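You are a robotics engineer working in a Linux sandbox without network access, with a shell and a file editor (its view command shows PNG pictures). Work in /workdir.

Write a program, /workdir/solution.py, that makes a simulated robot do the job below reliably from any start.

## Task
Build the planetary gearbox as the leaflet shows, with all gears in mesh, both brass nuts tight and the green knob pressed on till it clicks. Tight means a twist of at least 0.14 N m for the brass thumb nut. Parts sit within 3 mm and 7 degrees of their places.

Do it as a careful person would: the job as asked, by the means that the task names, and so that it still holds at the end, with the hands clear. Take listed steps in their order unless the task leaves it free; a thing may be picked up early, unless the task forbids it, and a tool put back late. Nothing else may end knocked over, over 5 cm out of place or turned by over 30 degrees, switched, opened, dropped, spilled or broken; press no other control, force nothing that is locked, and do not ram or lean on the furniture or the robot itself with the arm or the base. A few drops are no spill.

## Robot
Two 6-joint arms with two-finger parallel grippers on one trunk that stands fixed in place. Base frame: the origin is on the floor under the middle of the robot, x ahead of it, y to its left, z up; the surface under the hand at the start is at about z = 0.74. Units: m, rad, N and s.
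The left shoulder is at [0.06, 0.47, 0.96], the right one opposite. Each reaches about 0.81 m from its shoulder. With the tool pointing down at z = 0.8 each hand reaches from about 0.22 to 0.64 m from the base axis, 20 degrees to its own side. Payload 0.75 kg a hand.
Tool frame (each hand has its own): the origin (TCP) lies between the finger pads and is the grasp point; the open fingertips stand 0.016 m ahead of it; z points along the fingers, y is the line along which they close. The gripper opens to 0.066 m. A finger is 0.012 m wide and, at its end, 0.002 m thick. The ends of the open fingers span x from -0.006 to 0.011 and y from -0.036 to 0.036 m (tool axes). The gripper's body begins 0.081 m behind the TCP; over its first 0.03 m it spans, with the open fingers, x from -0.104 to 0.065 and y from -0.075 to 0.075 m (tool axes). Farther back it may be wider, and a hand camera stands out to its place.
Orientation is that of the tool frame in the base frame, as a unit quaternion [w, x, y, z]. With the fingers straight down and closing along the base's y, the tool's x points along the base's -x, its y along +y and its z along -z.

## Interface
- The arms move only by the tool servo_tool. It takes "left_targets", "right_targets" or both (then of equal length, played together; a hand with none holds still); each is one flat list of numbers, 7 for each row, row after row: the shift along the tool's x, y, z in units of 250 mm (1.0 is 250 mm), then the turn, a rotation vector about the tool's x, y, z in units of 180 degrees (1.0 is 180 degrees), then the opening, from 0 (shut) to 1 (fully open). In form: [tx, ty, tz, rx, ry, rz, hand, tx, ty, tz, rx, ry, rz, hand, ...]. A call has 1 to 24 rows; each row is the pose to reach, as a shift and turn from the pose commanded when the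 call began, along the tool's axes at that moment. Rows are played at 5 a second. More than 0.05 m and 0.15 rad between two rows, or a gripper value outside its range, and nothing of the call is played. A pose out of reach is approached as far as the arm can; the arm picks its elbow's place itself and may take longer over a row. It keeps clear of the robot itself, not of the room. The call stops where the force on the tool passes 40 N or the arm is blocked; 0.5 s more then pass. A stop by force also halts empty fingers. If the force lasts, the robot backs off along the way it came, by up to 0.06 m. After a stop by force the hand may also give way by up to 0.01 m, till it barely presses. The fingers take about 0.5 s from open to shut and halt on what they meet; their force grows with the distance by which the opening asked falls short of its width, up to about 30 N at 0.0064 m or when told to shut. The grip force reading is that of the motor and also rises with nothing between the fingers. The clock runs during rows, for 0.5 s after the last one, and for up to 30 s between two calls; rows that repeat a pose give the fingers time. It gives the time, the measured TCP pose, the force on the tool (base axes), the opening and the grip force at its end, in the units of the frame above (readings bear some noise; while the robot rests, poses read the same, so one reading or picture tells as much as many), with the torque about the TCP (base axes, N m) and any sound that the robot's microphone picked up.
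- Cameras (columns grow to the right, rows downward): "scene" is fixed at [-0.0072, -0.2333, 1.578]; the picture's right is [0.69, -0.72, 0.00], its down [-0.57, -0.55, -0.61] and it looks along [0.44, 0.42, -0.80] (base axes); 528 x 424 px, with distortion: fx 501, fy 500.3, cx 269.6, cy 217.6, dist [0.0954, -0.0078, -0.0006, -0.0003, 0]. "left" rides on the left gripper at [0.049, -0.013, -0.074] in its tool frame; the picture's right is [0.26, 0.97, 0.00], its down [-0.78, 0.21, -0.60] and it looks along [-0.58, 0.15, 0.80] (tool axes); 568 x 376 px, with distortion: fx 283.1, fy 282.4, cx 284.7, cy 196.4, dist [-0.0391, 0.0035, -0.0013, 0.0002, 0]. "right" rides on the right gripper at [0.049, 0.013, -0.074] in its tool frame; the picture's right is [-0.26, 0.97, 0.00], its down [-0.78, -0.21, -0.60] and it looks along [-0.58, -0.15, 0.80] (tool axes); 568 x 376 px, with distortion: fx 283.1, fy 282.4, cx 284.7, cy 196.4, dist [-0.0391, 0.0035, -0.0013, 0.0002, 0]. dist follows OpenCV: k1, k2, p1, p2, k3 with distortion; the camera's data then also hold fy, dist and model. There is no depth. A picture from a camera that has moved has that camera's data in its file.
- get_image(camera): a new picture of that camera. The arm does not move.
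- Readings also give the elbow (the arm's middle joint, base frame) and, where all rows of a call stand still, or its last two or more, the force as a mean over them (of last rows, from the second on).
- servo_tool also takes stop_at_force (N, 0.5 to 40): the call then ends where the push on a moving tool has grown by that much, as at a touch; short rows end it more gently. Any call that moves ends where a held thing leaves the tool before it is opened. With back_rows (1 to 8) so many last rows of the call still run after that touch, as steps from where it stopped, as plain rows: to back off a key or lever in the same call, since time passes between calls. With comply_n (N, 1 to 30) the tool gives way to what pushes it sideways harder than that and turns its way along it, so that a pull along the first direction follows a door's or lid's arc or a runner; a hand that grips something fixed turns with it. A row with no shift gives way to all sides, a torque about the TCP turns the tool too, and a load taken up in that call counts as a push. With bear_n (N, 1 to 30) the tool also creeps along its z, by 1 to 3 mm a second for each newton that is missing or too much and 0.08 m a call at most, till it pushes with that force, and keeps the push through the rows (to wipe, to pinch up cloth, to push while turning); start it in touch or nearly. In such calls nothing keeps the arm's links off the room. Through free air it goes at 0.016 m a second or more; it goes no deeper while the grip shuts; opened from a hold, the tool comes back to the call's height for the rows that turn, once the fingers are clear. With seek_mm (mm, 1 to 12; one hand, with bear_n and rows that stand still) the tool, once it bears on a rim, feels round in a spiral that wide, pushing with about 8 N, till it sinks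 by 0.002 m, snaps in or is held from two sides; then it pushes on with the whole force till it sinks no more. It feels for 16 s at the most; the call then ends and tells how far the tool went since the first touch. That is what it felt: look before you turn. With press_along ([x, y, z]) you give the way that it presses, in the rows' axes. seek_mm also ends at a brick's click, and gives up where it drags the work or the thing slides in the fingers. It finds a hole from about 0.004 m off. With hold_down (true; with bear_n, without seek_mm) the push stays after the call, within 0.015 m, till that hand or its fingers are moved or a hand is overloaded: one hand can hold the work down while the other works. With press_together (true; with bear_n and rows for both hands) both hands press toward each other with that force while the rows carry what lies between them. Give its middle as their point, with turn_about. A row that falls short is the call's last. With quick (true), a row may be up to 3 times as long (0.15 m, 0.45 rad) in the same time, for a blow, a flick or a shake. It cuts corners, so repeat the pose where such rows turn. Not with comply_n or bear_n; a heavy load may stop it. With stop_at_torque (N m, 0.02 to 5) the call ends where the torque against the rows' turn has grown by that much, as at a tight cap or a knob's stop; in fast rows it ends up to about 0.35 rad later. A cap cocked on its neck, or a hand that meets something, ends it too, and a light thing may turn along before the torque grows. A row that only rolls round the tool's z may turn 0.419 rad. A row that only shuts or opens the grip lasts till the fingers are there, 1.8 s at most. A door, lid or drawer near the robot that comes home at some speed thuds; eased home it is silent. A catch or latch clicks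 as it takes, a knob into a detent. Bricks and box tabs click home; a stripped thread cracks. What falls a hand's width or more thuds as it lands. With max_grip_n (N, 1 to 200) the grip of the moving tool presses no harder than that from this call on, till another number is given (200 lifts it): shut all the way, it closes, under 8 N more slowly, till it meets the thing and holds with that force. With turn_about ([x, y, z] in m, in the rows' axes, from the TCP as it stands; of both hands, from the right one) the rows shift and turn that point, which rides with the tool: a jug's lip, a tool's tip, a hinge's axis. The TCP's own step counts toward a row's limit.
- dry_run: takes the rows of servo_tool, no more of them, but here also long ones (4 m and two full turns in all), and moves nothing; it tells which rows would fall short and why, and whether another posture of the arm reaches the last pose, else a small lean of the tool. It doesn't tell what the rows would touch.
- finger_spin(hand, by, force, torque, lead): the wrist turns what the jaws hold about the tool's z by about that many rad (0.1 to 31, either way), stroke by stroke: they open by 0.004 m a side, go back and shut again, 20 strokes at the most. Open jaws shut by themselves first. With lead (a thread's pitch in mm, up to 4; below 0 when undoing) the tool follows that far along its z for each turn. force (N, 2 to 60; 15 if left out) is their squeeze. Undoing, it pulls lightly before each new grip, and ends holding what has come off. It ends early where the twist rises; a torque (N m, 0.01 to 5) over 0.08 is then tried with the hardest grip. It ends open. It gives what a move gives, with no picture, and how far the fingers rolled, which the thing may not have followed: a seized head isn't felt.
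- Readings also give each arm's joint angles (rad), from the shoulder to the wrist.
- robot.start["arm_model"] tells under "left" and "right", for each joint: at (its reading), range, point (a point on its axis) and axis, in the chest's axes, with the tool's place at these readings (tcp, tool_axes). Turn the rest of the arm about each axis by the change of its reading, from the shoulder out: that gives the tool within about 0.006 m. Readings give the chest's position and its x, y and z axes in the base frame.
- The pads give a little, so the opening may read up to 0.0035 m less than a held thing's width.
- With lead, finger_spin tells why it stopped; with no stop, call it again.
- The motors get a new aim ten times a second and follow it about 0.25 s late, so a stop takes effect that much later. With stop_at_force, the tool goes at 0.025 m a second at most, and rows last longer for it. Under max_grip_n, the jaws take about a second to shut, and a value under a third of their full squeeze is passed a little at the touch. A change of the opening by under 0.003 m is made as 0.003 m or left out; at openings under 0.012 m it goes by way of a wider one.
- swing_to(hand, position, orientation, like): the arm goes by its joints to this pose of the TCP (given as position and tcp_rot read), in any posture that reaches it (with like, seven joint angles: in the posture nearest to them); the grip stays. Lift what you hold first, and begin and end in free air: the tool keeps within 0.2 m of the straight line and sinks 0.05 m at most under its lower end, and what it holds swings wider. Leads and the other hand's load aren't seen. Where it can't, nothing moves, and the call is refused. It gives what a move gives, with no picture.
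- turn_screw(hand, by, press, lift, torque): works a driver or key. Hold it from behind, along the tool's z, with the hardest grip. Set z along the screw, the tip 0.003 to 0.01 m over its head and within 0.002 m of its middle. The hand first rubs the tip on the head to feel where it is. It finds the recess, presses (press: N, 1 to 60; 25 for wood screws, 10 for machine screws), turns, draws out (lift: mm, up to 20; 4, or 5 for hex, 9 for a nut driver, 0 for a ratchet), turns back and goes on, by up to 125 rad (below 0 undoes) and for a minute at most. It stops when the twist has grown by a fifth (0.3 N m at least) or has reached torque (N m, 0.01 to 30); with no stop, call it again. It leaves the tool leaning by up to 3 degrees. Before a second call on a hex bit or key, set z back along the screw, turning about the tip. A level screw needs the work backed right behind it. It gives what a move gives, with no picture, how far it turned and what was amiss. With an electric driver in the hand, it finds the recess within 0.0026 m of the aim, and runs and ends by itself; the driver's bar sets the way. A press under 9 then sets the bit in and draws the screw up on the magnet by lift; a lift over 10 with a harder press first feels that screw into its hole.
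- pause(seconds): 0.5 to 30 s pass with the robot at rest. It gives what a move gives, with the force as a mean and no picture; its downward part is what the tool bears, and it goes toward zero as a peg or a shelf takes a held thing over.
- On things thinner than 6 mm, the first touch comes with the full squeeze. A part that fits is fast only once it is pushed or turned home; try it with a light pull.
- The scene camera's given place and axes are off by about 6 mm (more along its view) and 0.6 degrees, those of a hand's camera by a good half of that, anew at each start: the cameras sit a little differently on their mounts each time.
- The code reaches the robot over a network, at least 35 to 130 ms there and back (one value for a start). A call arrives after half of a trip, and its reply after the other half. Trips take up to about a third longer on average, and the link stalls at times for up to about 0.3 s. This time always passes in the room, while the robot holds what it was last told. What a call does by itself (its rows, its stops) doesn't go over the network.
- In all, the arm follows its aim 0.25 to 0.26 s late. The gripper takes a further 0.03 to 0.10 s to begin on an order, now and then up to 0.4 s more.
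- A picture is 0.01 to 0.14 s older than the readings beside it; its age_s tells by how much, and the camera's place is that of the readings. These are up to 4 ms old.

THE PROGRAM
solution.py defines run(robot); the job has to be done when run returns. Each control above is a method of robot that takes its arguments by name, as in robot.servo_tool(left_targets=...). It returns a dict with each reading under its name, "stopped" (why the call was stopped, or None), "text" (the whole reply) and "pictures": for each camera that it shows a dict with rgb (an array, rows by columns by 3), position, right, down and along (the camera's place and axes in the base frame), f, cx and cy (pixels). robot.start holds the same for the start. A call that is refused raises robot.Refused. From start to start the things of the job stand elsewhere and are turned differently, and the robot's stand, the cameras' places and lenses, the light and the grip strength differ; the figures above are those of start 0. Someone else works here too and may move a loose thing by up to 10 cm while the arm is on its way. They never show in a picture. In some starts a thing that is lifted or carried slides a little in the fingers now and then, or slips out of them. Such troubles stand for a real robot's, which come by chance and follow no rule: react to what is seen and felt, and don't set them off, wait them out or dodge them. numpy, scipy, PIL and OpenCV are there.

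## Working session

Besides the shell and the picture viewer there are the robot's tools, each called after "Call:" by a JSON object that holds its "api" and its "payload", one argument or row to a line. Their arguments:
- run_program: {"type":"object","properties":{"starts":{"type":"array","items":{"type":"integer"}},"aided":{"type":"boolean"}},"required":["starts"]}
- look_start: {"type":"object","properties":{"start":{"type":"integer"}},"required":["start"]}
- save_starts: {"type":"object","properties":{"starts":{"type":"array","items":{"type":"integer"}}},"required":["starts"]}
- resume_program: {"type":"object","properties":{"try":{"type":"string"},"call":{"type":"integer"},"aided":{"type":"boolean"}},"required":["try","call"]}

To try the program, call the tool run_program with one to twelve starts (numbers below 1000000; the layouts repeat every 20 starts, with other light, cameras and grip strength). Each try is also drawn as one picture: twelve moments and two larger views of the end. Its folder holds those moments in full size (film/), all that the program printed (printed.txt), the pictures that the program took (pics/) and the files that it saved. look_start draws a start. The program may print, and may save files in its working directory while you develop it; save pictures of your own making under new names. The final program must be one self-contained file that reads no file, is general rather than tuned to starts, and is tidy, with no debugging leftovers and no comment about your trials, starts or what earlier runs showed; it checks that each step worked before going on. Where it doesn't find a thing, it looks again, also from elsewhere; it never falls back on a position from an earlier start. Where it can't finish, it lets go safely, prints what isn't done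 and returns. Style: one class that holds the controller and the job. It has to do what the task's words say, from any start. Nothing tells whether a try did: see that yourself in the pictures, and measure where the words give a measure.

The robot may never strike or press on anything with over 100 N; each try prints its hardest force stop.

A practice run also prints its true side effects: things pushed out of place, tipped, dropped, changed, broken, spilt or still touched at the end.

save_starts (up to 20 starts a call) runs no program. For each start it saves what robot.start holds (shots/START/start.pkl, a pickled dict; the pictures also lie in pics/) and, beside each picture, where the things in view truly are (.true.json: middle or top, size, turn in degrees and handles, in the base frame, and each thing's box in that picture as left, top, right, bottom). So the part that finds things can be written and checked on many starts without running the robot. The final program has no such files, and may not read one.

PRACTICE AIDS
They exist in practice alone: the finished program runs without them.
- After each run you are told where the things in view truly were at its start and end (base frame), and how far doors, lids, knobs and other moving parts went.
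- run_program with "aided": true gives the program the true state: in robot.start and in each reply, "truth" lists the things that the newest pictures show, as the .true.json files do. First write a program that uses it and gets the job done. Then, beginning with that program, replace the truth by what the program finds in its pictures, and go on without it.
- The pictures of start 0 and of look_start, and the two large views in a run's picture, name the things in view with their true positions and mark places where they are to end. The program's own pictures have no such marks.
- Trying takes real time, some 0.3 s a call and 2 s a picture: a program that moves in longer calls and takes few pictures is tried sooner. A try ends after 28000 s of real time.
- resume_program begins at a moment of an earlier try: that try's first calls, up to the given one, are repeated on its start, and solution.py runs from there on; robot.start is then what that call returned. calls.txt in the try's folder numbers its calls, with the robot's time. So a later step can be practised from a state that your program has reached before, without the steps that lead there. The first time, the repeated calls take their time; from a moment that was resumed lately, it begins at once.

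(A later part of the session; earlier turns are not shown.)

View /workdir/v/b.png

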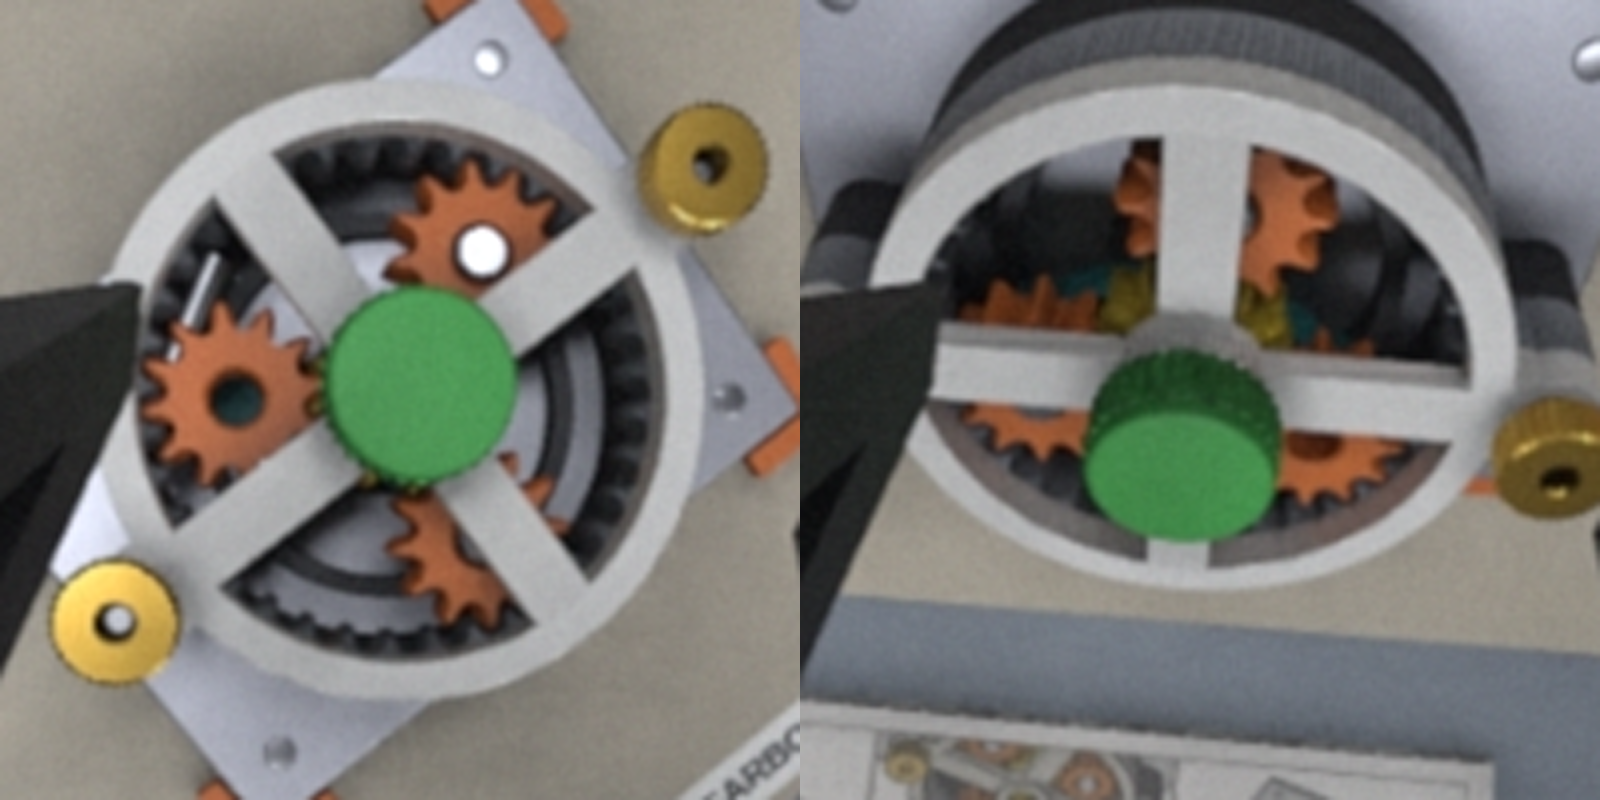

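```bash
cd /workdir && grep -n "    def \|^class \|^def " solution.py; ls dev; ls src 2>/dev/null
```

```text
21:def unit(v):
25:def wrap(angle, period=2 * np.pi):
29:def mean_angle(angles, period):
33:def beyond(v, size):
38:def pose(rotation=None, place=(0, 0, 0)):
46:def shift(x=0.0, y=0.0, z=0.0):
50:def turn(x=0.0, y=0.0, z=0.0):
54:def inv(t):
58:def carry(t, points):
62:def step(v):
67:def gap(a, b):
73:def lifted(t, height):
77:def tilt(t):
81:def heading(t):
87:def disc(radius, x=0.0, y=0.0):
92:def box(x0, x1, y0, y1):
96:def spun(outline, angle):
100:def cogs(count, flank):
107:def filled(shape, points, margin=0.0):
114:def make_shape(layers, cell=0.25, spacing=0.8):
125:    def cell_of(x, y):
169:def surface_points(shape):
176:def outline_points(shape, eye):
215:def ears(z0, z1, paint):
220:def board_layers():
231:def housing_layers():
239:def part_layers():
271:def make_view(picture):
282:def distort(view, flat):
291:def project(view, points):
296:def pixels_of(view, points):
301:def rays(view, pixels):
310:def inside(view, pixels, margin=3):
314:def sample(image, pixels):
320:def finger_depth(view, directions):
333:def cast(view, directions, scene):
369:def hue(colours):
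374:def expected_edges(view, body, scene, most=500):
409:def edge_filter(edges):
417:def find_edges(edges, reach):
443:def pixel_slopes(view, points, normal):
450:def edge_misfit(edges, sigma):
464:def agreement(edges):
473:def shown(view, body):
478:def fit(views, bodies, scene, free, spread, reaches=(7, 3), most=500):
508:def sighting_doubt(view, body):
518:def edge_answers(sets, softness, moved):
538:def best_slide(sets, reach, stride):
545:def sweep(sets, offsets, softness):
565:def finger_planes(mount, opening):
571:def finger_lines(opening, camera_y):
590:def fit_mount(views, mount):
616:def thinned(points, spacing):
620:def skin(corners, spacing):
639:def hand_skin(opening):
658:def tool_pose(reply, name):
664:def about(axis, angles):
674:def forward(q):
681:def backward(tool):
696:def jacobian(q):
702:def strain(q):
712:def straight(a, b, stride=12.0, twist=0.1):
719:def slack(q):
727:def adjoint(t):
739:def ground_cell(points):
745:def bare_ground(board):
750:def widened(height, radius):
754:def narrowed(height, radius):
758:def fenced(height, radius):
763:def clearance(poses, points, height):
789:def grown(mask, radius):
793:def read_floor(view, board):
817:def likeness(view, paint, others):
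837:def clues(kind, views, others, ground):
862:def attitudes(kind, cue):
867:    def tipped(tilts, count, spins):
882:def hold_on(shape, where, height):
887:def judge(sets):
893:def shape_at(shapes, kind, where):
897:def least_score(kind, where):
902:def trial(kind, shapes, where, views, scene, sigma, reaches):
909:def find_ears(kind, shapes, where, views, scene):
911:    def support(where):
924:def centred(shape, where, views, scene):
933:def best_pose(kind, shapes, clue, views, scene, height):
945:    def attempt(where, views, reaches, turning):
953:    def attempts(where):
997:def make_grips(kind, shape):
1016:def likenesses(kind, shape, where=np.eye(4)):
1025:def resting_turns(kind):
1032:def leaning(hands, free):
1037:def backing(hand):
1042:def backed(hand, distance):
1046:def snags(shape, where, hand, width):
1082:class GearboxBuilder:
1089:    def __init__(self, robot):
1120:    def set_frame(self, frame):
1125:    def listen(self, reply):
1129:    def note(self, reply):
1147:    def hand(self, arm, q=None):
1151:    def joints(self, arm, hand):
1155:    def hand_slopes(self, arm):
1161:    def own_slopes(self, part):
1164:    def part_slopes(self, part):
1168:    def absorb(self, slopes, pull, info):
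1184:    def learn(self, slopes, off, sigma):
1190:    def loosen(self, part, sigma, frame=None):
1201:    def put(self, part, where, sigma):
1208:    def attach(self, arm, part, width):
1214:    def detach(self, arm):
1221:    def forget(self, part):
1224:    def reframe(self, part, likeness):
1231:    def rebase(self, part, slopes):
1236:    def pin(self, part, where, sigma, parent=None):
1243:    def faint(self, part):
1247:    def known(self):
1250:    def terrain(self, without=None):
1261:    def send(self, arm, aims, orders, **options):
1286:    def finish(self, arm, aims, q, opening=None, **options):
1295:    def drive(self, arm, path, opening=None, free=True, **options):
1321:    def glide(self, arm, target, stride=12.0, opening=None, **options):
1325:    def hover(self, arm, target, stride=6.0):
1333:    def pressure(self, arm):
1337:    def nudge(self, arm, move, spin=0.0, point=np.zeros(3)):
1349:    def travel(self, arm, target, opening=None):
1356:    def go(self, arm, target, opening):
1367:    def cross(self, arm, target, opening, slowness):
1390:    def parking(self, arm):
1394:    def park(self, arm):
1398:    def swing(self, arm, tool):
1406:    def regain(self, arm):
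1413:    def set_opening(self, arm, opening, rows=3, **options):
1418:    def picture(self, arm):
1426:    def scene(self):
1429:    def in_sight(self, view, body, farthest=420):
1435:    def match(self, view):
1466:    def look(self, arm):
1469:    def balance(self, view):
1477:    def sight_board(self, view):
1488:    def find_board(self):
1505:    def viewpoint(self, arm, point, distance, shun=()):
1523:    def orient(self, view):
1541:    def calibrate(self, arm):
1565:    def survey(self, arm, distance=235):
1575:    def rest(self, part):
1589:    def settle_on(self, part, score, where):
1594:    def views_of(self, points, distance):
1606:    def candidates(self, part, views, count, near=None):
1629:    def times(self, notes, part, spot):
1633:    def phantom(self, part, where):
1637:    def inspect(self, part):
1659:    def wider_views(self, part, effort):
1669:    def guesses(self, part, effort):
1677:    def locate(self, part, effort):
1692:    def catch_up(self, sought):
1698:    def find(self, part):
1705:    def take_stock(self):
1721:    def obstacles(self, part):
1725:    def hand_costs(self, arm, hands, opening, maps):
1743:    def grip_costs(self, arm, poses, same, grips, play, maps, final=False):
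1759:    def free_places(self, part, turns, shun=()):
1780:    def plan(self, part, goals, regrip=True, direct=True):
1799:        def best_leg(poses, onward, final):
1828:    def sees(self, arm, part, least=0.3):
1833:    def track(self, arm):
1851:    def jostle(self, amount=1.0):
1858:    def may_slide(self, arm, amount=1.0):
1866:    def shut(self, arm, **options):
1869:    def reach_down(self, arm, target, low=1.2):
1885:    def grasp(self, part, leg):
1912:    def pick(self, part, leg):
1920:    def release(self, arm):
1928:    def bring(self, arm, place, height):
1936:    def set_down(self, arm, place):
1944:    def put_aside(self, arm, shun=()):
1955:    def make_room(self, part, goals, most):
1974:    def fetch(self, part):
1999:    def lower(self, arm, aside):
2037:    def insert(self, arm, seat):
2051:    def take_in_place(self, part):
2061:    def easy_run(self, arm, hands, maps, bend):
2070:    def stroke_round(self, nut):
2090:    def leave(self, arm, nut):
2098:    def straddle(self, arm, nut, hand):
2100:        def target():
2114:    def stroke(self, arm, nut, hands, **options):
2127:        def reached():
2141:    def screw_down(self, nut):
2166:    def press_on(self, arm):
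2178:    def of_kind(self, kind):
2181:    def next_part(self):
2184:    def bearer(self, part):
2188:    def bearing_of(self, part):
2193:    def seats(self, part):
2214:    def home(self, part):
2220:    def misfit(self, part):
2226:    def seated(self, part):
2240:    def let_go(self, arm):
2248:    def halfway(self, part):
2255:    def mismatch(self, planet):
2260:    def set_teeth(self, arm):
2272:    def check_teeth(self):
2286:    def mount(self, part):
2311:    def press_again(self, knob):
2319:    def clear_hands(self):
2331:    def assemble(self):
2350:    def look_over(self, amount):
2355:    def unseen(self):
2361:    def build(self):
2375:    def withdraw(self):
2388:def run(robot):
an1.py
an2.py
ba.py
ba1.pkl
base0.py
base1.py
build.py
cams.pkl
core.py
crops.py
data.py
e_all.py
e_body.py
e_cover.py
e_drop.py
e_fine.py
e_nut.py
e_nut2.py
e_nut3.py
e_one.py
e_rep.py
e_seek.py
e_start.py
e_survey.py
e_touch.py
e_twist.py
e_two.py
ends.py
exp1.py
fing.pkl
fing.py
fing2.py
geo0.py
hooks.py
lg.sh
lint.py
mk2.py
mksurv.py
mkviews.py
mounts.pkl
par.pkl
parts.py
pic.py
plot.py
poses.pkl
replay.py
see.py
show.py
snap.py
st.sh
strip.py
sub.py
surv
survey.pkl
t1.py
t10.py
t11.py
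t12.py
t13.py
t14.py
t15.py
t16.py
t17.py
t18.py
t19.py
t2.py
t20.py
t21.py
t22.py
t23.py
t24.py
t25.py
t26.py
t27.py
t28.py
t29.py
t3.py
t30.py
t31.py
t32.py
t33.py
t34.py
t35.py
t36.py
t37.py
t38.py
t39.py
t4.py
t40.py
t41.py
t42.py
t43.py
t44.py
t45.py
t46.py
t47.py
t48.py
t5.py
t6.py
t7.py
t8.py
t9.py
views.pkl
views2.pkl
a_math.py
b_shape.py
c_kit.py
d_see.py
e_hand.py
e_kin.py
e_land.py
e_search.py
e_take.py
f_core.py
g_move.py
h_look.py
i_find.py
i_plan.py
j_hold.py
j_nuts.py
k_job.py
```

View /workdir/runs/054_start407/film.png

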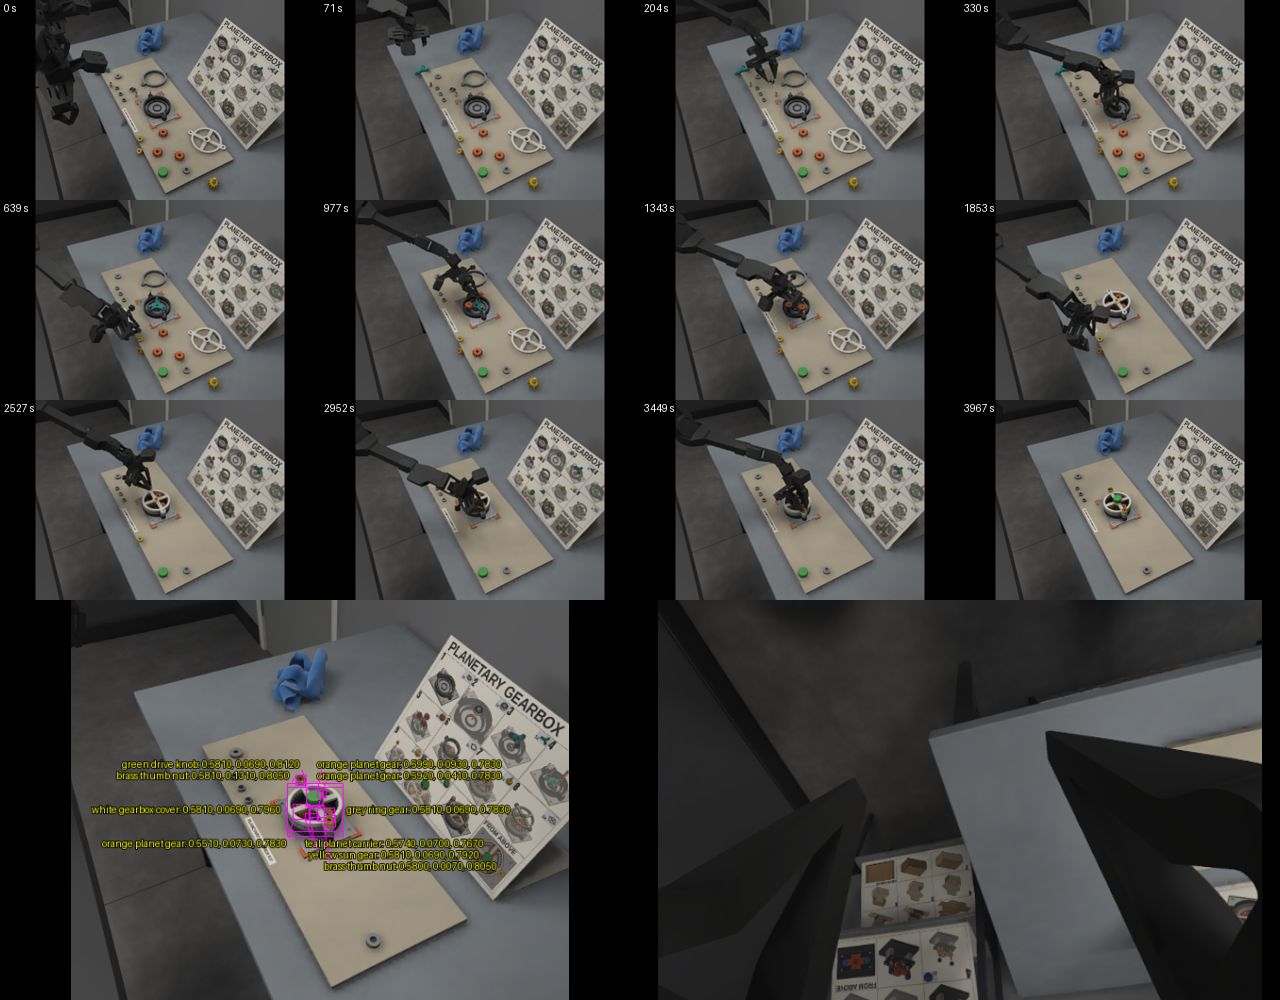

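```bash
cd /workdir && sed -n 1,20p solution.py; sed -n 195,270p solution.py; sed -n 1082,1124p solution.py; sed -n 1826,2060p solution.py
```

```text
"""Assembles the planetary gearbox kit with two arms, guided by the hand cameras.

Lengths are in mm. The work frame has its origin on the top of the kit board, under the
middle of the housing, with x away from the robot and z up. Poses are 4 x 4 matrices.
"""
from types import SimpleNamespace as Record

import cv2
import numpy as np
from scipy.linalg import block_diag
from scipy.ndimage import binary_erosion
from scipy.spatial import ConvexHull
from scipy.spatial.transform import Rotation

DEG = np.pi / 180
UP = np.array([0.0, 0.0, 1.0])


# ---------------------------------------------------------------- poses

            keep = filled(shape, points - 0.4 * normal) & ~filled(shape, points + 0.5 * normal)
            rows.append(np.c_[points, np.tile([*UP, 0, 3 * w.index + 2], (len(k), 1))][keep])
    return np.vstack(rows)


# ---------------------------------------------------------------- the kit

TABLE = -12.0
PAINTS = {"table": (112, 113, 118), "finger": (32, 30, 29), "wood": (175, 160, 140),
          "label": (230, 220, 209), "black": (60, 58, 58), "grey": (135, 132, 131),
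          "white": (208, 197, 186), "orange": (195, 103, 58), "teal": (52, 135, 130),
          "yellow": (178, 146, 40), "green": (72, 143, 70), "plate": (150, 144, 146),
          "brass": (170, 133, 58), "steel": (125, 120, 118)}
COLOURS = np.array(list(PAINTS.values()), float)
MIRRORS = np.array([name in ("brass", "steel") for name in PAINTS])
SIDES = (-1, 1)
THIRDS = (0, 120 * DEG, 240 * DEG)
STUD, ORBIT = 62.0, 30.0


def ears(z0, z1, paint):
    return [(outline, z0, z1, paint, 0) for s in SIDES
            for outline in (disc(9.5, 0, s * STUD), box(-9, 9, *sorted((s * 50, s * STUD))))]


def board_layers():
    layers = [(box(-129.8, 129.8, -319.7, 319.7), TABLE, 0, "wood", 0),
              (box(-125, -111, -65, 65), -1, 0, "label", 0)]
    layers += [(box(*sorted((a * x0, a * 62.7)), *sorted((b * y0, b * 81.5))), 0, 5, "orange", 0)
               for a in SIDES for b in SIDES for x0, y0 in ((56, 59.1), (40.1, 75))]
    for x, y, radius, height in ((-100, 105, 9, 8), (-100, 145, 9, 8), (-100, 185, 9, 8),
                                 (-70, 255, 15, 9), (-35, -285, 12, 9)):
        layers += [(disc(radius, x, y), 0, height, "grey", 0), (disc(5.55, x, y), 0, height, None, 0)]
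    return layers


def housing_layers():
    layers = [(box(-55.8, 55.8, -74.7, 74.7), 0, 6, "plate", 0)] + ears(6, 24, "black")
    for outer, inner, height in ((54, 47.25, 24), (38.9, 34.65, 14), (17.9, 13.4, 11)):
        layers += [(disc(outer), 6, height, "black", 0), (disc(inner), 6, height, None, 0),
                   (disc(inner), 0, 6, "plate", 0)]
    return layers + [(disc(2.8, 0, s * STUD), 24, 54, "steel", 1) for s in SIDES]


def part_layers():
    gear = cogs(12, [(12.1, 2.1), (15, 1.2), (17.2, 0.6)])
    gaps = spun(cogs(36, [(43.3, 3.1), (45, 2.8), (48, 0.8)]), 5 * DEG)
    arms = [(spun(outline, a), 7, 17, "teal", 0)
            for a in THIRDS for outline in (box(0, 26, -8, 8), disc(9, ORBIT))]
    spokes = [(spun(box(-6, 6, -48, 48), a), 3, 9, "white", 0) for a in (0, 90 * DEG)]
    return {
        "bearing": [(disc(13), 0, 8, "steel", 0.4), (disc(12.2), 0, 8, "plate", 0),
                    (disc(11.1), 0, 8, "black", 0), (disc(7.15), 0, 8, "plate", 0),
                    (disc(5.4), 0, 8, None, 0)],
        "carrier": [(disc(5), 0, 7, "teal", 0.7), (disc(12), 7, 17, "teal", 0)] + arms
        + [(spun(disc(5.2, ORBIT), a), 9, 17, None, 0.7) for a in THIRDS]
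        + [(disc(4.85), 9.5, 17, None, 0.7)],
        "axle": [(disc(5), 0, 24, "steel", 1)],
        "planet": [(gear, 0, 14, "orange", 0.4), (disc(5.2), 0, 14, None, 0.6)],
        "ring": [(disc(54.1), 0, 14, "grey", 0)] + ears(0, 14, "grey") + [(gaps, 0, 14, None, 0.3)]
        + [(disc(3.1, 0, s * STUD), 0, 14, None, 0.7) for s in SIDES],
        "sun": [(disc(4.5), 0, 7, "yellow", 0.7), (gear, 7, 21, "yellow", 0.4),
                (disc(6), 21, 35.5, "yellow", 0.3), (disc(4), 35.5, 46, "yellow", 0.7)],
        "cover": [(disc(54), 0, 9, "white", 0), (disc(47), 0, 9, None, 0)] + ears(0, 9, "white") + spokes
        + [(disc(13.1), 2, 13, "white", 0.3), (disc(6.25), 2, 13, None, 0.7)]
        + [(disc(3.1, 0, s * STUD), 0, 9, None, 0.7) for s in SIDES],
        "nut": [(disc(6.9), 0, 4, "brass", 0.3), (disc(10.25), 4, 13, "brass", 0.7),
                (disc(3.1), 0, 13, None, 0.5)],
        "knob": [(disc(15.6), 0, 14, "green", 1.1), (disc(4), 0, 11, None, 0.5)],
        # A lying axle mirrors the table, and shows only as the image of the lamps in it.
        "streak": [(box(0, 1, -4, 4), 0, 24, "black", 0), (disc(1.4, 2.4), 1, 23, "label", 0)],
    }


# ---------------------------------------------------------------- seeing

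class GearboxBuilder:
    """Finds the parts of the kit and puts them together, checking each step by sight.

    One Kalman filter holds the errors of both arms (the shoulder's place, the joints' zeros,
    the hand's seat, the play of the moment) and of each part's pose, in the hand or on the table.
    """

    def __init__(self, robot):
        self.robot = robot
        self.board = Record(kind="board", shape=make_shape(board_layers(), 0.5, 1.5), pose=np.eye(4))
        self.ground = bare_ground(self.board.shape)
        self.shapes = {kind: make_shape(layers) for kind, layers in
                       dict(part_layers(), housing=housing_layers()).items()}
        for shape in self.shapes.values():
            shape.cloud = surface_points(shape)
            shape.sparse = thinned(shape.cloud, 3)
        self.shapes["streak"].cloud = self.shapes["axle"].cloud
        self.grips = {kind: make_grips(kind, self.shapes[kind]) for kind in SITES}
        self.arms = [Record(name=name, side=side, origin=np.array([60, side * 470, 960]), slot=21 * k,
                            zeros=np.zeros(6), seat=np.eye(4), play=np.zeros(6),
                            q=None, aim=None, bias=np.zeros((2, 6)), order=WIDE, drag=4.3, held=None, parked=False)
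                     for k, (name, side) in enumerate((("left", 1), ("right", -1)))]
        self.set_frame(BENCH)
        self.housing, *self.parts = (
            Record(kind=kind, shape=self.shapes[kind], slot=42 + 6 * k, pose=None, arm=None, grip=None,
                   parent=None, done=False, pushed=False, idling=False, left=THREAD, last=None, score=0.0,
                   missed=0, searches=0)
            for k, kind in enumerate(("housing",) + KIT))
        self.spread = np.diag(np.r_[ARM_DOUBT, ARM_DOUBT, np.zeros(6 * len(KIT) + 6)] ** 2)
        self.put(self.housing, np.eye(4), (1, 1, 0.05, 0.001, 0.001, 0.015))
        self.clicked = False
        self.overview = []  # the latest pictures of the whole table
        self.blanks, self.misgrips = [], []  # (kind, place) where a close look or the fingers found nothing
        self.intent, self.setbacks = None, []  # the hand pose being aimed at, and those that ended in a mishap
        self.note(robot.start)

    # ------------------------------------------------------------ what is known

    def set_frame(self, frame):
        """Takes the work frame to have this pose in the base frame."""
        for arm in self.arms:
            arm.shoulder = inv(frame) @ shift(*arm.origin)

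    # ------------------------------------------------------------ taking and placing

    def sees(self, arm, part, least=0.3):
        """Takes a picture, and tells if it shows a part where that is taken to be."""
        score = shown(self.look(arm), part)
        return score > least

    def track(self, arm):
        """Follows the held part by sight; where it has slid too far for that, fits it anew."""
        part, view = arm.held, self.look(arm)
        score = shown(view, part)
        if score < max(0.65 * part.score, 0.4 * (part.kind != "axle")):
            pinch, others = self.hand(arm) @ shift(z=-3), [body for body in self.scene() if body is not part]
            swivel = 0.1 if part.kind == "axle" else 1
            guesses = [lifted(pinch, -drop) @ turn(y=angle * DEG * swivel) @ inv(pinch) @ part.pose
                       for drop in (0, -3, 4) for angle in (0, -9, 9, -20, 20, -35, 35)]
            sigma = np.repeat([2, 0.08 * swivel], 3)
            fits = [trial(part.kind, {**self.shapes, "streak": part.shape}, where, [view], others, sigma, (8, 4, 2.5))
                    for where in guesses]
            best, where = max(fits, key=lambda found: found[0])
            if best > max(1.25 * score, 0.65 * part.score):
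                self.put(part, where, sigma / 2)
                part.grip, part.shape, score = inv(self.hand(arm)) @ where, self.shapes[part.kind], best
        part.score += 0.2 * (score - part.score)

    def jostle(self, amount=1.0):
        """Allows for the play of the housing in its brackets and of the parts that turn in it."""
        self.loosen(self.housing, amount * np.array([0.25, 0.25, 0, 0, 0, 0.003]))
        for part in self.parts:
            if part.parent and part.kind in ("carrier", "planet", "sun"):
                self.loosen(part, amount * np.array([0.05, 0.05, 0, 0, 0, 0.02 if part.kind == "carrier" else 0.05]))

    def may_slide(self, arm, amount=1.0):
        """Allows for a held part to slide up or down in the fingers and to swivel between them."""
        hand = self.hand(arm)
        if arm.held.kind == "axle":  # it mirrors its surroundings, so sight alone cannot tell how it leans
            amount *= 0.1
        self.loosen(arm.held, (0, 0, 0.25 * amount, 0, 0, 0), shift(*hand[:3, 3]))
        self.loosen(arm.held, amount * np.array([0.05, 0.04, 0.03, 0.003, 0.015, 0.003]), hand @ shift(z=-2))

    def shut(self, arm, **options):
        return self.set_opening(arm, 0, 2, **options)

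    def reach_down(self, arm, target, low=1.2):
        """Brings the open hand down to the pose that target() gives, or till it touches."""
        for _ in range(4):
            self.hover(arm, backed(target(), 7), 4)
            for _ in range(10):
                way, goal = backing(target()), target()
                height = self.hand(arm)[2, 3] - goal[2, 3]
                sink = np.clip(0.8 * height - 0.2, 0, 3.0)
                off = goal[:3, 3] + way * (height - sink) / way[2] - self.hand(arm)[:3, 3]
                if self.pressure(arm) > 3 or height < 0.8 and np.hypot(*off[:2]) < 1.3:
                    break
                self.nudge(arm, np.r_[0.7 * off[:2], -sink])
            if height > -low:
                break
        return height

    def grasp(self, part, leg):
        """Shuts the fingers on a part with the planned grip."""
        arm, faint, self.intent = leg.arm, self.faint(part), part.pose @ leg.hand
        if not self.travel(arm, backed(self.intent, 32), min(WIDE, leg.width + PICK_PLAY + 1)):
            raise RuntimeError(f"the hand does not get to the {part.kind}")
        self.loosen(part, (0.5, 0.5, 0.02, 0, 0, 0.02), shift(*part.pose[:3, 3]))
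        there = self.sees(arm, part, 0.22) or faint
        if there:
            self.glide(arm, backed(part.pose @ leg.hand, 16))
        if not there or not (self.sees(arm, part, 0.22) or faint):
            raise RuntimeError(f"the {part.kind} is not where it was")
        self.reach_down(arm, lambda: part.pose @ leg.hand)
        self.sees(arm, part)
        if np.linalg.norm(gap(part.pose @ leg.hand, self.hand(arm))[:3]) > 5.5:
            raise RuntimeError(f"the fingers do not get round the {part.kind}")
        self.shut(arm)
        if not leg.width - 3.8 < arm.opening < leg.width + 1.5:
            if arm.opening < 2:
                self.misgrips.append((part.kind, carry(part.pose, part.shape.middle)))
            self.set_opening(arm, min(WIDE, leg.width + PICK_PLAY))
            raise RuntimeError(f"the fingers did not close on the {part.kind} as planned")
        self.attach(arm, part, leg.width)
        self.loosen(part, faint * np.array([0.7, 0.7, 2.5, 0, 0, 0]))
        self.loosen(part, (0.15, 1.5, 0.1, 0.03, 0.003, 0.05), self.hand(arm) @ shift(z=-2))
        self.learn(adjoint(inv(part.grip))[[1, 3]] @ self.own_slopes(part),
                   gap(np.eye(4), inv(leg.hand @ part.grip))[[1, 3]], (0.25, 0.015))

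    def pick(self, part, leg):
        """Grips a part, lifts it and sees how it sits in the fingers."""
        self.grasp(part, leg)
        self.glide(leg.arm, backed(self.hand(leg.arm), 25), 5)
        self.may_slide(leg.arm, 2)
        part.score *= 0.6
        self.track(leg.arm)

    def release(self, arm):
        """Opens the fingers a little and draws them up and away."""
        self.drive(arm, [arm.q], free=False)
        self.set_opening(arm, min(WIDE, arm.held.width + PLACE_PLAY + 1.5), 2)
        part = self.detach(arm)
        self.glide(arm, backed(self.hand(arm), 30), 5)
        self.loosen(part, (1, 1, 2, 0.05, 0.05, 0.05))

    def bring(self, arm, place, height):
        """Carries the held part to a height above a place."""
        self.intent = place @ inv(arm.held.grip)
        if not self.travel(arm, lifted(self.intent, height)):
            raise RuntimeError(f"the hand does not get the {arm.held.kind} to its place")
        self.may_slide(arm, 3)
        self.track(arm)

    def set_down(self, arm, place):
        """Puts the held part on the board."""
        part = arm.held
        self.bring(arm, place, 20)
        self.reach_down(arm, lambda: place @ inv(part.grip))
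        self.release(arm)
        self.rest(part)

    def put_aside(self, arm, shun=()):
        """Sets the held part down on a clear spot of the board: as it rests best, or else as it hangs."""
        part = arm.held
        resting, hanging = resting_turns(part.kind), about(2, np.arange(0, 360, 30) * DEG) @ pose(part.pose[:3, :3])
        for turns, height in ((resting, 1), (resting, 5), (hanging, 1), (hanging, 12)):
            leg = self.plan(part, lifted(self.free_places(part, turns, shun), height), regrip=False)
            if leg:
                self.reframe(part, inv(leg.likeness))
                return self.set_down(arm, leg.place)
        raise RuntimeError(f"there is no room to put the {part.kind} down")

    def make_room(self, part, goals, most):
        """Moves away a loose part without which this one could reach a goal at less than this cost."""
        ways = []
        for other in self.parts:
            if other is not part and other.pose is not None and not other.parent:
                where, other.pose = other.pose, None
                leg, other.pose = self.plan(part, goals), where
                ways += [(leg, other)] if leg and leg.cost < most else []
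        if ways:
            leg, other = min(ways, key=lambda way: way[0].cost)
            shun = (part.pose, leg.place)
            self.find(other)
            move = self.plan(other, lifted(self.free_places(other, resting_turns(other.kind), shun), 1), regrip=False)
            if move:
                self.pick(other, move)
                self.put_aside(move.arm, shun)
                self.find(other)
                self.find(part)

    def fetch(self, part):
        """Gets a part into a hand, in a grip that suits its seat; returns that seat."""
        drop = FITS[part.kind].drop
        for _ in range(5):
            direct = not self.faint(part)  # a lying axle is stood up first, where it shows better
            if not part.arm:
                leg = self.plan(part, lifted(self.seats(part), drop), direct=direct)
                if not leg or leg.cost > 12:
                    self.make_room(part, lifted(self.seats(part), drop), leg.cost - 3 if leg else np.inf)
                    leg = self.plan(part, lifted(self.seats(part), drop), direct=direct)
                if not leg:
                    if part.score < 1.4 * PLAUSIBLE:
                        self.misgrips.append((part.kind, carry(part.pose, part.shape.middle)))
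                    raise RuntimeError(f"no hand can take the {part.kind}")
                self.pick(part, leg)
            leg = self.plan(part, lifted(self.seats(part), drop), direct=direct)
            if not leg:
                raise RuntimeError(f"the {part.kind} cannot be taken to its place in this grip")
            self.reframe(part, inv(leg.likeness))
            if leg.final:
                return lifted(leg.place, -drop)
            self.set_down(part.arm, leg.place)
            self.find(part)
        raise RuntimeError(f"found no good grip on the {part.kind}")

    def lower(self, arm, aside):
        """Lowers the held part by sight to this offset from its seat; tells if it got well in.

        A broad part is slid about on the rim. A slim one is not, as it would swivel in the fingers.
        """
        part, stuck = arm.held, 0
        fits, radius = FITS[part.kind], min(part.shape.hi[0], 13)
        for _ in range(40):
            pressure = self.pressure(arm)
            self.jostle(1 if gap(self.home(part), part.pose)[2] < fits.entry + 2 else 0.1)
            self.may_slide(arm, 1 if pressure > 1 else 0.3)
            self.track(arm)
            goal = self.home(part)
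            off = goal[:3, 3] - part.pose[:3, 3]
            off, height, spin = off[:2], -off[2], heading(goal @ inv(part.pose))
            rim = height + radius * max(0.0, tilt(inv(goal) @ part.pose) - 3 * DEG)
            stuck = stuck + 1 if pressure > 1.8 else 0
            if height < 0.6 or stuck >= 3 and rim < min(fits.entry - 1.3, fits.drop + 0.5):
                return True
            if part.kind == "nut" and stuck >= 3 and np.hypot(*off) < 0.6 and rim < fits.entry + 0.3:
                return True
            slim = part.kind in ("axle", "sun") and height > fits.entry - 2.4
            if stuck > (2 if slim else 11):
                break
            if rim < fits.entry - 2.4:
                move = 0.6 * beyond(off, 1.2 - 0.2 * min(stuck, 5))
            elif stuck > 4:
                move = 0.9 * (off + 0.45 * np.sqrt(stuck - 4) * np.array([np.cos(1.9 * stuck), np.sin(1.9 * stuck)]))
            else:
                move = 0.9 * beyond(off + aside, 0.7) if stuck else 0.65 * (off + aside)
            wait = fits.entry + 0.8 < height < fits.entry + 3.5 and np.hypot(*(off + aside)) > 1.0
            sink = 0 if wait or pressure > 3.5 + 0.3 * stuck * (rim < fits.entry - 2.4) else 1.2 if stuck else 2.5
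            if self.nudge(arm, np.r_[move, -sink], 0.6 * spin, part.grip[:3, 3]):
                return False
        if part.kind == "nut":  # it may have caught its thread, and must not be pulled then
            return np.hypot(*off) < 2.5 and rim < fits.entry + 3
        return rim < fits.entry - 4 or not slim and rim < fits.entry - 0.7 and np.hypot(*off) < 0.5

    def insert(self, arm, seat):
        """Takes the held part to its seat; after each miss it lifts it and tries a little aside."""
        part, entry = arm.held, FITS[arm.held.kind].entry
        self.bring(arm, seat, entry + 16)
        for attempt in range(7 if part.kind == "axle" else 4):
            aside = np.sqrt(attempt) * np.array([np.cos(2.4 * attempt), np.sin(2.4 * attempt)])
            above = shift(*aside, entry + 7) @ self.home(part) @ inv(part.grip)
            if strain(self.joints(arm, above)) > 2.5:
                break
            self.hover(arm, above)
            if self.lower(arm, aside):
                return
        raise RuntimeError(f"the {part.kind} does not go in")

    def take_in_place(self, part):
        """Grips a part where it sits, without lifting it; returns the arm."""
        leg = self.plan(part, part.pose[None], regrip=False)
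        if not leg:
            raise RuntimeError(f"no hand can take the {part.kind}")
        self.grasp(part, leg)
        return leg.arm

    # ------------------------------------------------------------ screwing and pressing
```

```bash
cd /workdir && sed -n 2164,2389p solution.py; cat dev/build.py; awk '$2>960 && $2<1500' runs/054_start407/calls.txt | awk 'NR%25==1'
```

```text
            raise RuntimeError("the nut does not go down")

    def press_on(self, arm):
        """Presses the held knob down ever harder, till it clicks; the shoulder presses, the rest stays put."""
        start = arm.q.copy()
        for _ in range(12):
            if self.clicked or self.pressure(arm) > 28:
                break
            arm.fine = arm.fine + np.where(np.arange(6) == 1, 0.009, 0.4 * (start - arm.q))
            if self.finish(arm, [arm.fine], arm.q):
                break

    # ------------------------------------------------------------ the job

    def of_kind(self, kind):
        return [part for part in self.parts if part.kind == kind]

    def next_part(self):
        return next((part for part in self.parts if not part.done), None)

    def bearer(self, part):
        kind = {"axle": "carrier", "planet": "carrier", "knob": "sun"}.get(part.kind)
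        return self.of_kind(kind)[0] if kind else self.housing

    def bearing_of(self, part):
        """The direction in which a part lies from the middle of the housing, and its turn there."""
        local = inv(self.housing.pose) @ part.pose
        return np.arctan2(local[1, 3], local[0, 3]), heading(local)

    def seats(self, part):
        """The poses that a part may take in the gearbox, with its teeth set to mesh."""
        kind, base = part.kind, self.bearer(part).pose
        if kind == "carrier":
            seats = shift(z=7) @ about(2, np.arange(0, 120, 10) * DEG)
        elif kind == "axle":
            seats = about(2, THIRDS) @ shift(ORBIT, 0, 9)
        elif kind == "planet":
            phase = TOOTH / 2 - 3 * heading(inv(self.housing.pose) @ base)
            seats = about(2, THIRDS) @ shift(ORBIT, 0, 17) @ turn(z=phase)
        elif kind == "sun":
            phases = [2 * way - spin + TOOTH / 2 for way, spin in map(self.bearing_of, self.of_kind("planet"))]
            seats = [shift(z=17) @ turn(z=mean_angle(phases, TOOTH))]
        elif kind == "nut":
            seats = [shift(0, side * STUD, 47) for side in SIDES]
        else:
            seats = [shift(z={"bearing": 6, "ring": 24, "cover": 38, "knob": 35.5}[kind])]
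        taken = [other.pose[:2, 3] for other in self.of_kind(kind) if other.parent and other is not part]
        return np.array([seat for seat in base @ np.array(seats)
                         if all(np.hypot(*(seat[:2, 3] - place)) > 15 for place in taken)])

    def home(self, part):
        """The seat nearest to a part, facing as nearly like the part as it may."""
        seat = min(self.seats(part), key=lambda seat: np.hypot(*(seat[:2, 3] - part.pose[:2, 3])))
        spin = heading(inv(seat) @ part.pose)
        return seat @ turn(z=spin - (wrap(spin, KEYED[part.kind]) if part.kind in KEYED else 0))

    def misfit(self, part):
        """How far a part's middle is aside from its seat and above it, and how the part is tilted."""
        middle = shift(*part.shape.middle)
        off = gap(self.home(part) @ middle, part.pose @ middle)
        return np.hypot(*off[:2]), off[2], np.hypot(*off[3:5])

    def seated(self, part):
        """Tells if a part is seen to sit in its seat; if so, the filter takes it to sit just there."""
        (aside, height, slant), fits = self.misfit(part), FITS[part.kind]
        fast = aside < 9 and (part.left < THREAD - 1.5 or part.kind == "knob" and self.clicked)
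        if not (fast or aside < fits.aside and -9 < height < fits.seated and slant < fits.slant):
            return False
        rise = max(0.0, part.left - SPARE) * (part.kind == "nut")
        self.loosen(part, (aside, aside, abs(height - rise), slant, slant, 0))
        self.pin(part, lifted(self.home(part), rise), (0.1, 0.1, 9 if part.kind == "knob" else 0.1, 0.005, 0.005, 9),
                 self.bearer(part))
        self.loosen(part, (0, 0, 0.5 * (part.kind == "nut"), 0, 0, 0))
        part.parent = self.bearer(part)
        return True

    def let_go(self, arm):
        """Lets go of the held part, and makes sure that it has stayed in its seat."""
        part = arm.held
        self.release(arm)
        if not (self.sees(arm, part, 0.35) and self.seated(part) or self.inspect(part) and self.seated(part)):
            part.done = False
            raise RuntimeError(f"the {part.kind} is not seen in its place")

    def halfway(self, part):
        """Tells if a part has stuck on its way into its seat, so that pushing is safer than pulling."""
        (aside, height, slant), fits = self.misfit(part), FITS[part.kind]
        if part.kind == "nut":  # one that has caught its thread would lift the whole gearbox
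            return aside < 5 and height < 12 and slant < 25 * DEG
        return not part.pushed and aside < 3 and slant < 12 * DEG and fits.seated < height < fits.entry - 1

    def mismatch(self, planet):
        """How far a planet's teeth are turned from where they suit the ring's."""
        way, spin = self.bearing_of(planet)
        return wrap(spin + 2 * way - TOOTH / 2, TOOTH)

    def set_teeth(self, arm):
        """Turns the held planet on its axle, and swings the carrier by it, till all planets suit the ring."""
        part, others = arm.held, [planet for planet in self.of_kind("planet") if planet.parent]
        for _ in range(8):
            self.jostle()
            self.track(arm)
            swing, own = -mean_angle([self.mismatch(planet) for planet in others], TOOTH) / 3, self.mismatch(part)
            if max(3 * abs(swing), abs(own)) < 0.55 * MESH_PLAY:
                break
            move = swing * np.cross(UP, part.pose[:3, 3] - self.housing.pose[:3, 3])
            self.nudge(arm, 0.8 * move * [1, 1, 0], -0.8 * (own + 2 * swing), part.grip[:3, 3])

    def check_teeth(self):
        """Makes sure that no planet's teeth are in the ring's way; corrects them by the odd one out."""
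        planets = self.of_kind("planet")
        for _ in range(5):
            self.jostle(2)
            self.views_of([carry(self.housing.pose, (0, 0, 38))] * 2, 150)
            misses = np.array([self.mismatch(planet) for planet in planets])
            if np.abs(misses).max() < MESH_PLAY:
                return
            arm = self.take_in_place(planets[np.abs(wrap(misses - mean_angle(misses, TOOTH), TOOTH)).argmax()])
            self.set_teeth(arm)
            self.let_go(arm)
        raise RuntimeError("the planets' teeth stay in the ring's way")

    def mount(self, part):
        """Takes a part from wherever it is to its place in the gearbox, and makes it fast there."""
        if part.kind == "ring":
            self.check_teeth()
        self.find(part)
        if part.idling or not self.seated(part):
            part.left, part.pushed, part.idling, self.clicked = THREAD, self.halfway(part), False, False
            if part.pushed:
                arm = self.take_in_place(part)
                self.lower(arm, np.zeros(2))
            else:
                seat = self.fetch(part)
                arm = part.arm
                self.insert(arm, seat)
            if part.kind == "planet":
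                self.set_teeth(arm)
            if part.kind == "knob":
                self.press_on(arm)
            self.let_go(arm)
        if part.kind == "nut":
            self.screw_down(part)
        if part.kind == "knob" and not self.clicked:
            self.press_again(part)
        part.done = True

    def press_again(self, knob):
        """Takes a new grip on the knob where it sits, and presses it."""
        arm = self.take_in_place(knob)
        self.press_on(arm)
        self.let_go(arm)
        if not self.clicked:
            raise RuntimeError("the knob has not clicked")

    def clear_hands(self):
        """Lifts the working hand away, and has it put down what it holds."""
        for arm in self.arms:
            if not arm.parked:
                if not arm.held and arm.order < 5:
                    self.set_opening(arm, min(WIDE, arm.opening + 8))
                self.glide(arm, backed(self.hand(arm), 30), 5)
            if arm.held:
                self.may_slide(arm, 3)
                self.track(arm)
                self.put_aside(arm)

    def assemble(self):
        """Mounts the parts in the leaflet's order, trying again after mishaps."""
        mishaps, shaken = [], False
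        while self.next_part():
            part = self.next_part()
            try:
                if shaken:
                    self.clear_hands()
                    self.look_over(8)
                shaken, self.intent = False, None
                self.mount(part)
            except Exception as trouble:
                mishaps, shaken = mishaps + [part.slot], True
                if self.intent is not None:
                    self.setbacks.append(self.intent)
                if mishaps.count(part.slot) > 7 or len(mishaps) > 25:
                    raise
                print(f"Trying again: {trouble}.")

    def look_over(self, amount):
        """Two pictures of the gearbox, after it may have been jostled by this much."""
        self.jostle(amount)
        return self.views_of([carry(self.housing.pose, (0, 0, 50))] * 2, 190)

    def unseen(self):
        """The parts on top of the gearbox that a last look does not show in their places."""
        views = self.look_over(2)
        return [part for part in self.parts if part.kind in ("ring", "cover", "nut", "knob")
                and max(shown(view, part) for view in views) < 0.2]

    def build(self):
        """Does the whole job, leaves the hands clear and says how it went."""
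        try:
            self.take_stock()
            self.assemble()
            for part in self.unseen():
                part.done = False
        except Exception as trouble:
            print(f"Giving up: {trouble}.")
        finally:
            self.withdraw()
            undone = [part.kind for part in self.parts if not part.done]
            print(f"Not done: {', '.join(undone)}." if undone else "The gearbox is built.")

    def withdraw(self):
        """Lets go of whatever is held, and parks both arms."""
        for _ in range(3):
            try:
                self.clear_hands()
                for arm in self.arms:
                    if not arm.parked:
                        self.park(arm)
                return
            except Exception as trouble:
                print(f"While withdrawing: {trouble}.")


def run(robot):
    GearboxBuilder(robot).build()
"""build.py final | build.py dev EXPERIMENT.py [snapshot.pkl]"""
import sys,glob,re,base64
src=''.join(open(f).read() for f in sorted(glob.glob('/workdir/src/[a-z]_*.py')))
if sys.argv[1]=='final':
    out=re.sub(r'(?m)^ *#~ .*\n','',src)
    out=re.sub(r'\n+(# -----)',r'\n\n\n\1',out); out=re.sub(r'\n+(    # -----)',r'\n\n\1',out)
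else:
    out=re.sub(r'(?m)^( *)#~ ',r'\1',src)+'\n\n'+open('/workdir/dev/hooks.py').read()+'\n'+open(sys.argv[2]).read()
    if len(sys.argv)>3: out+='\nSNAP=%r\n'%base64.b64encode(open(sys.argv[3],'rb').read())
open('/workdir/solution.py','w').write(out); compile(out,'solution.py','exec'); print(len(out.splitlines()),'lines')
570 960.1 s servo_tool
595 985.8 s get_image
620 1012.6 s get_image
645 1040.1 s servo_tool
670 1066.1 s servo_tool
695 1107.5 s servo_tool
720 1148.3 s get_image
745 1173.2 s servo_tool
770 1201.5 s servo_tool
795 1252.4 s servo_tool
820 1300.2 s servo_tool
845 1335.5 s servo_tool
870 1368.0 s servo_tool
895 1422.3 s get_image
920 1449.5 s servo_tool
```

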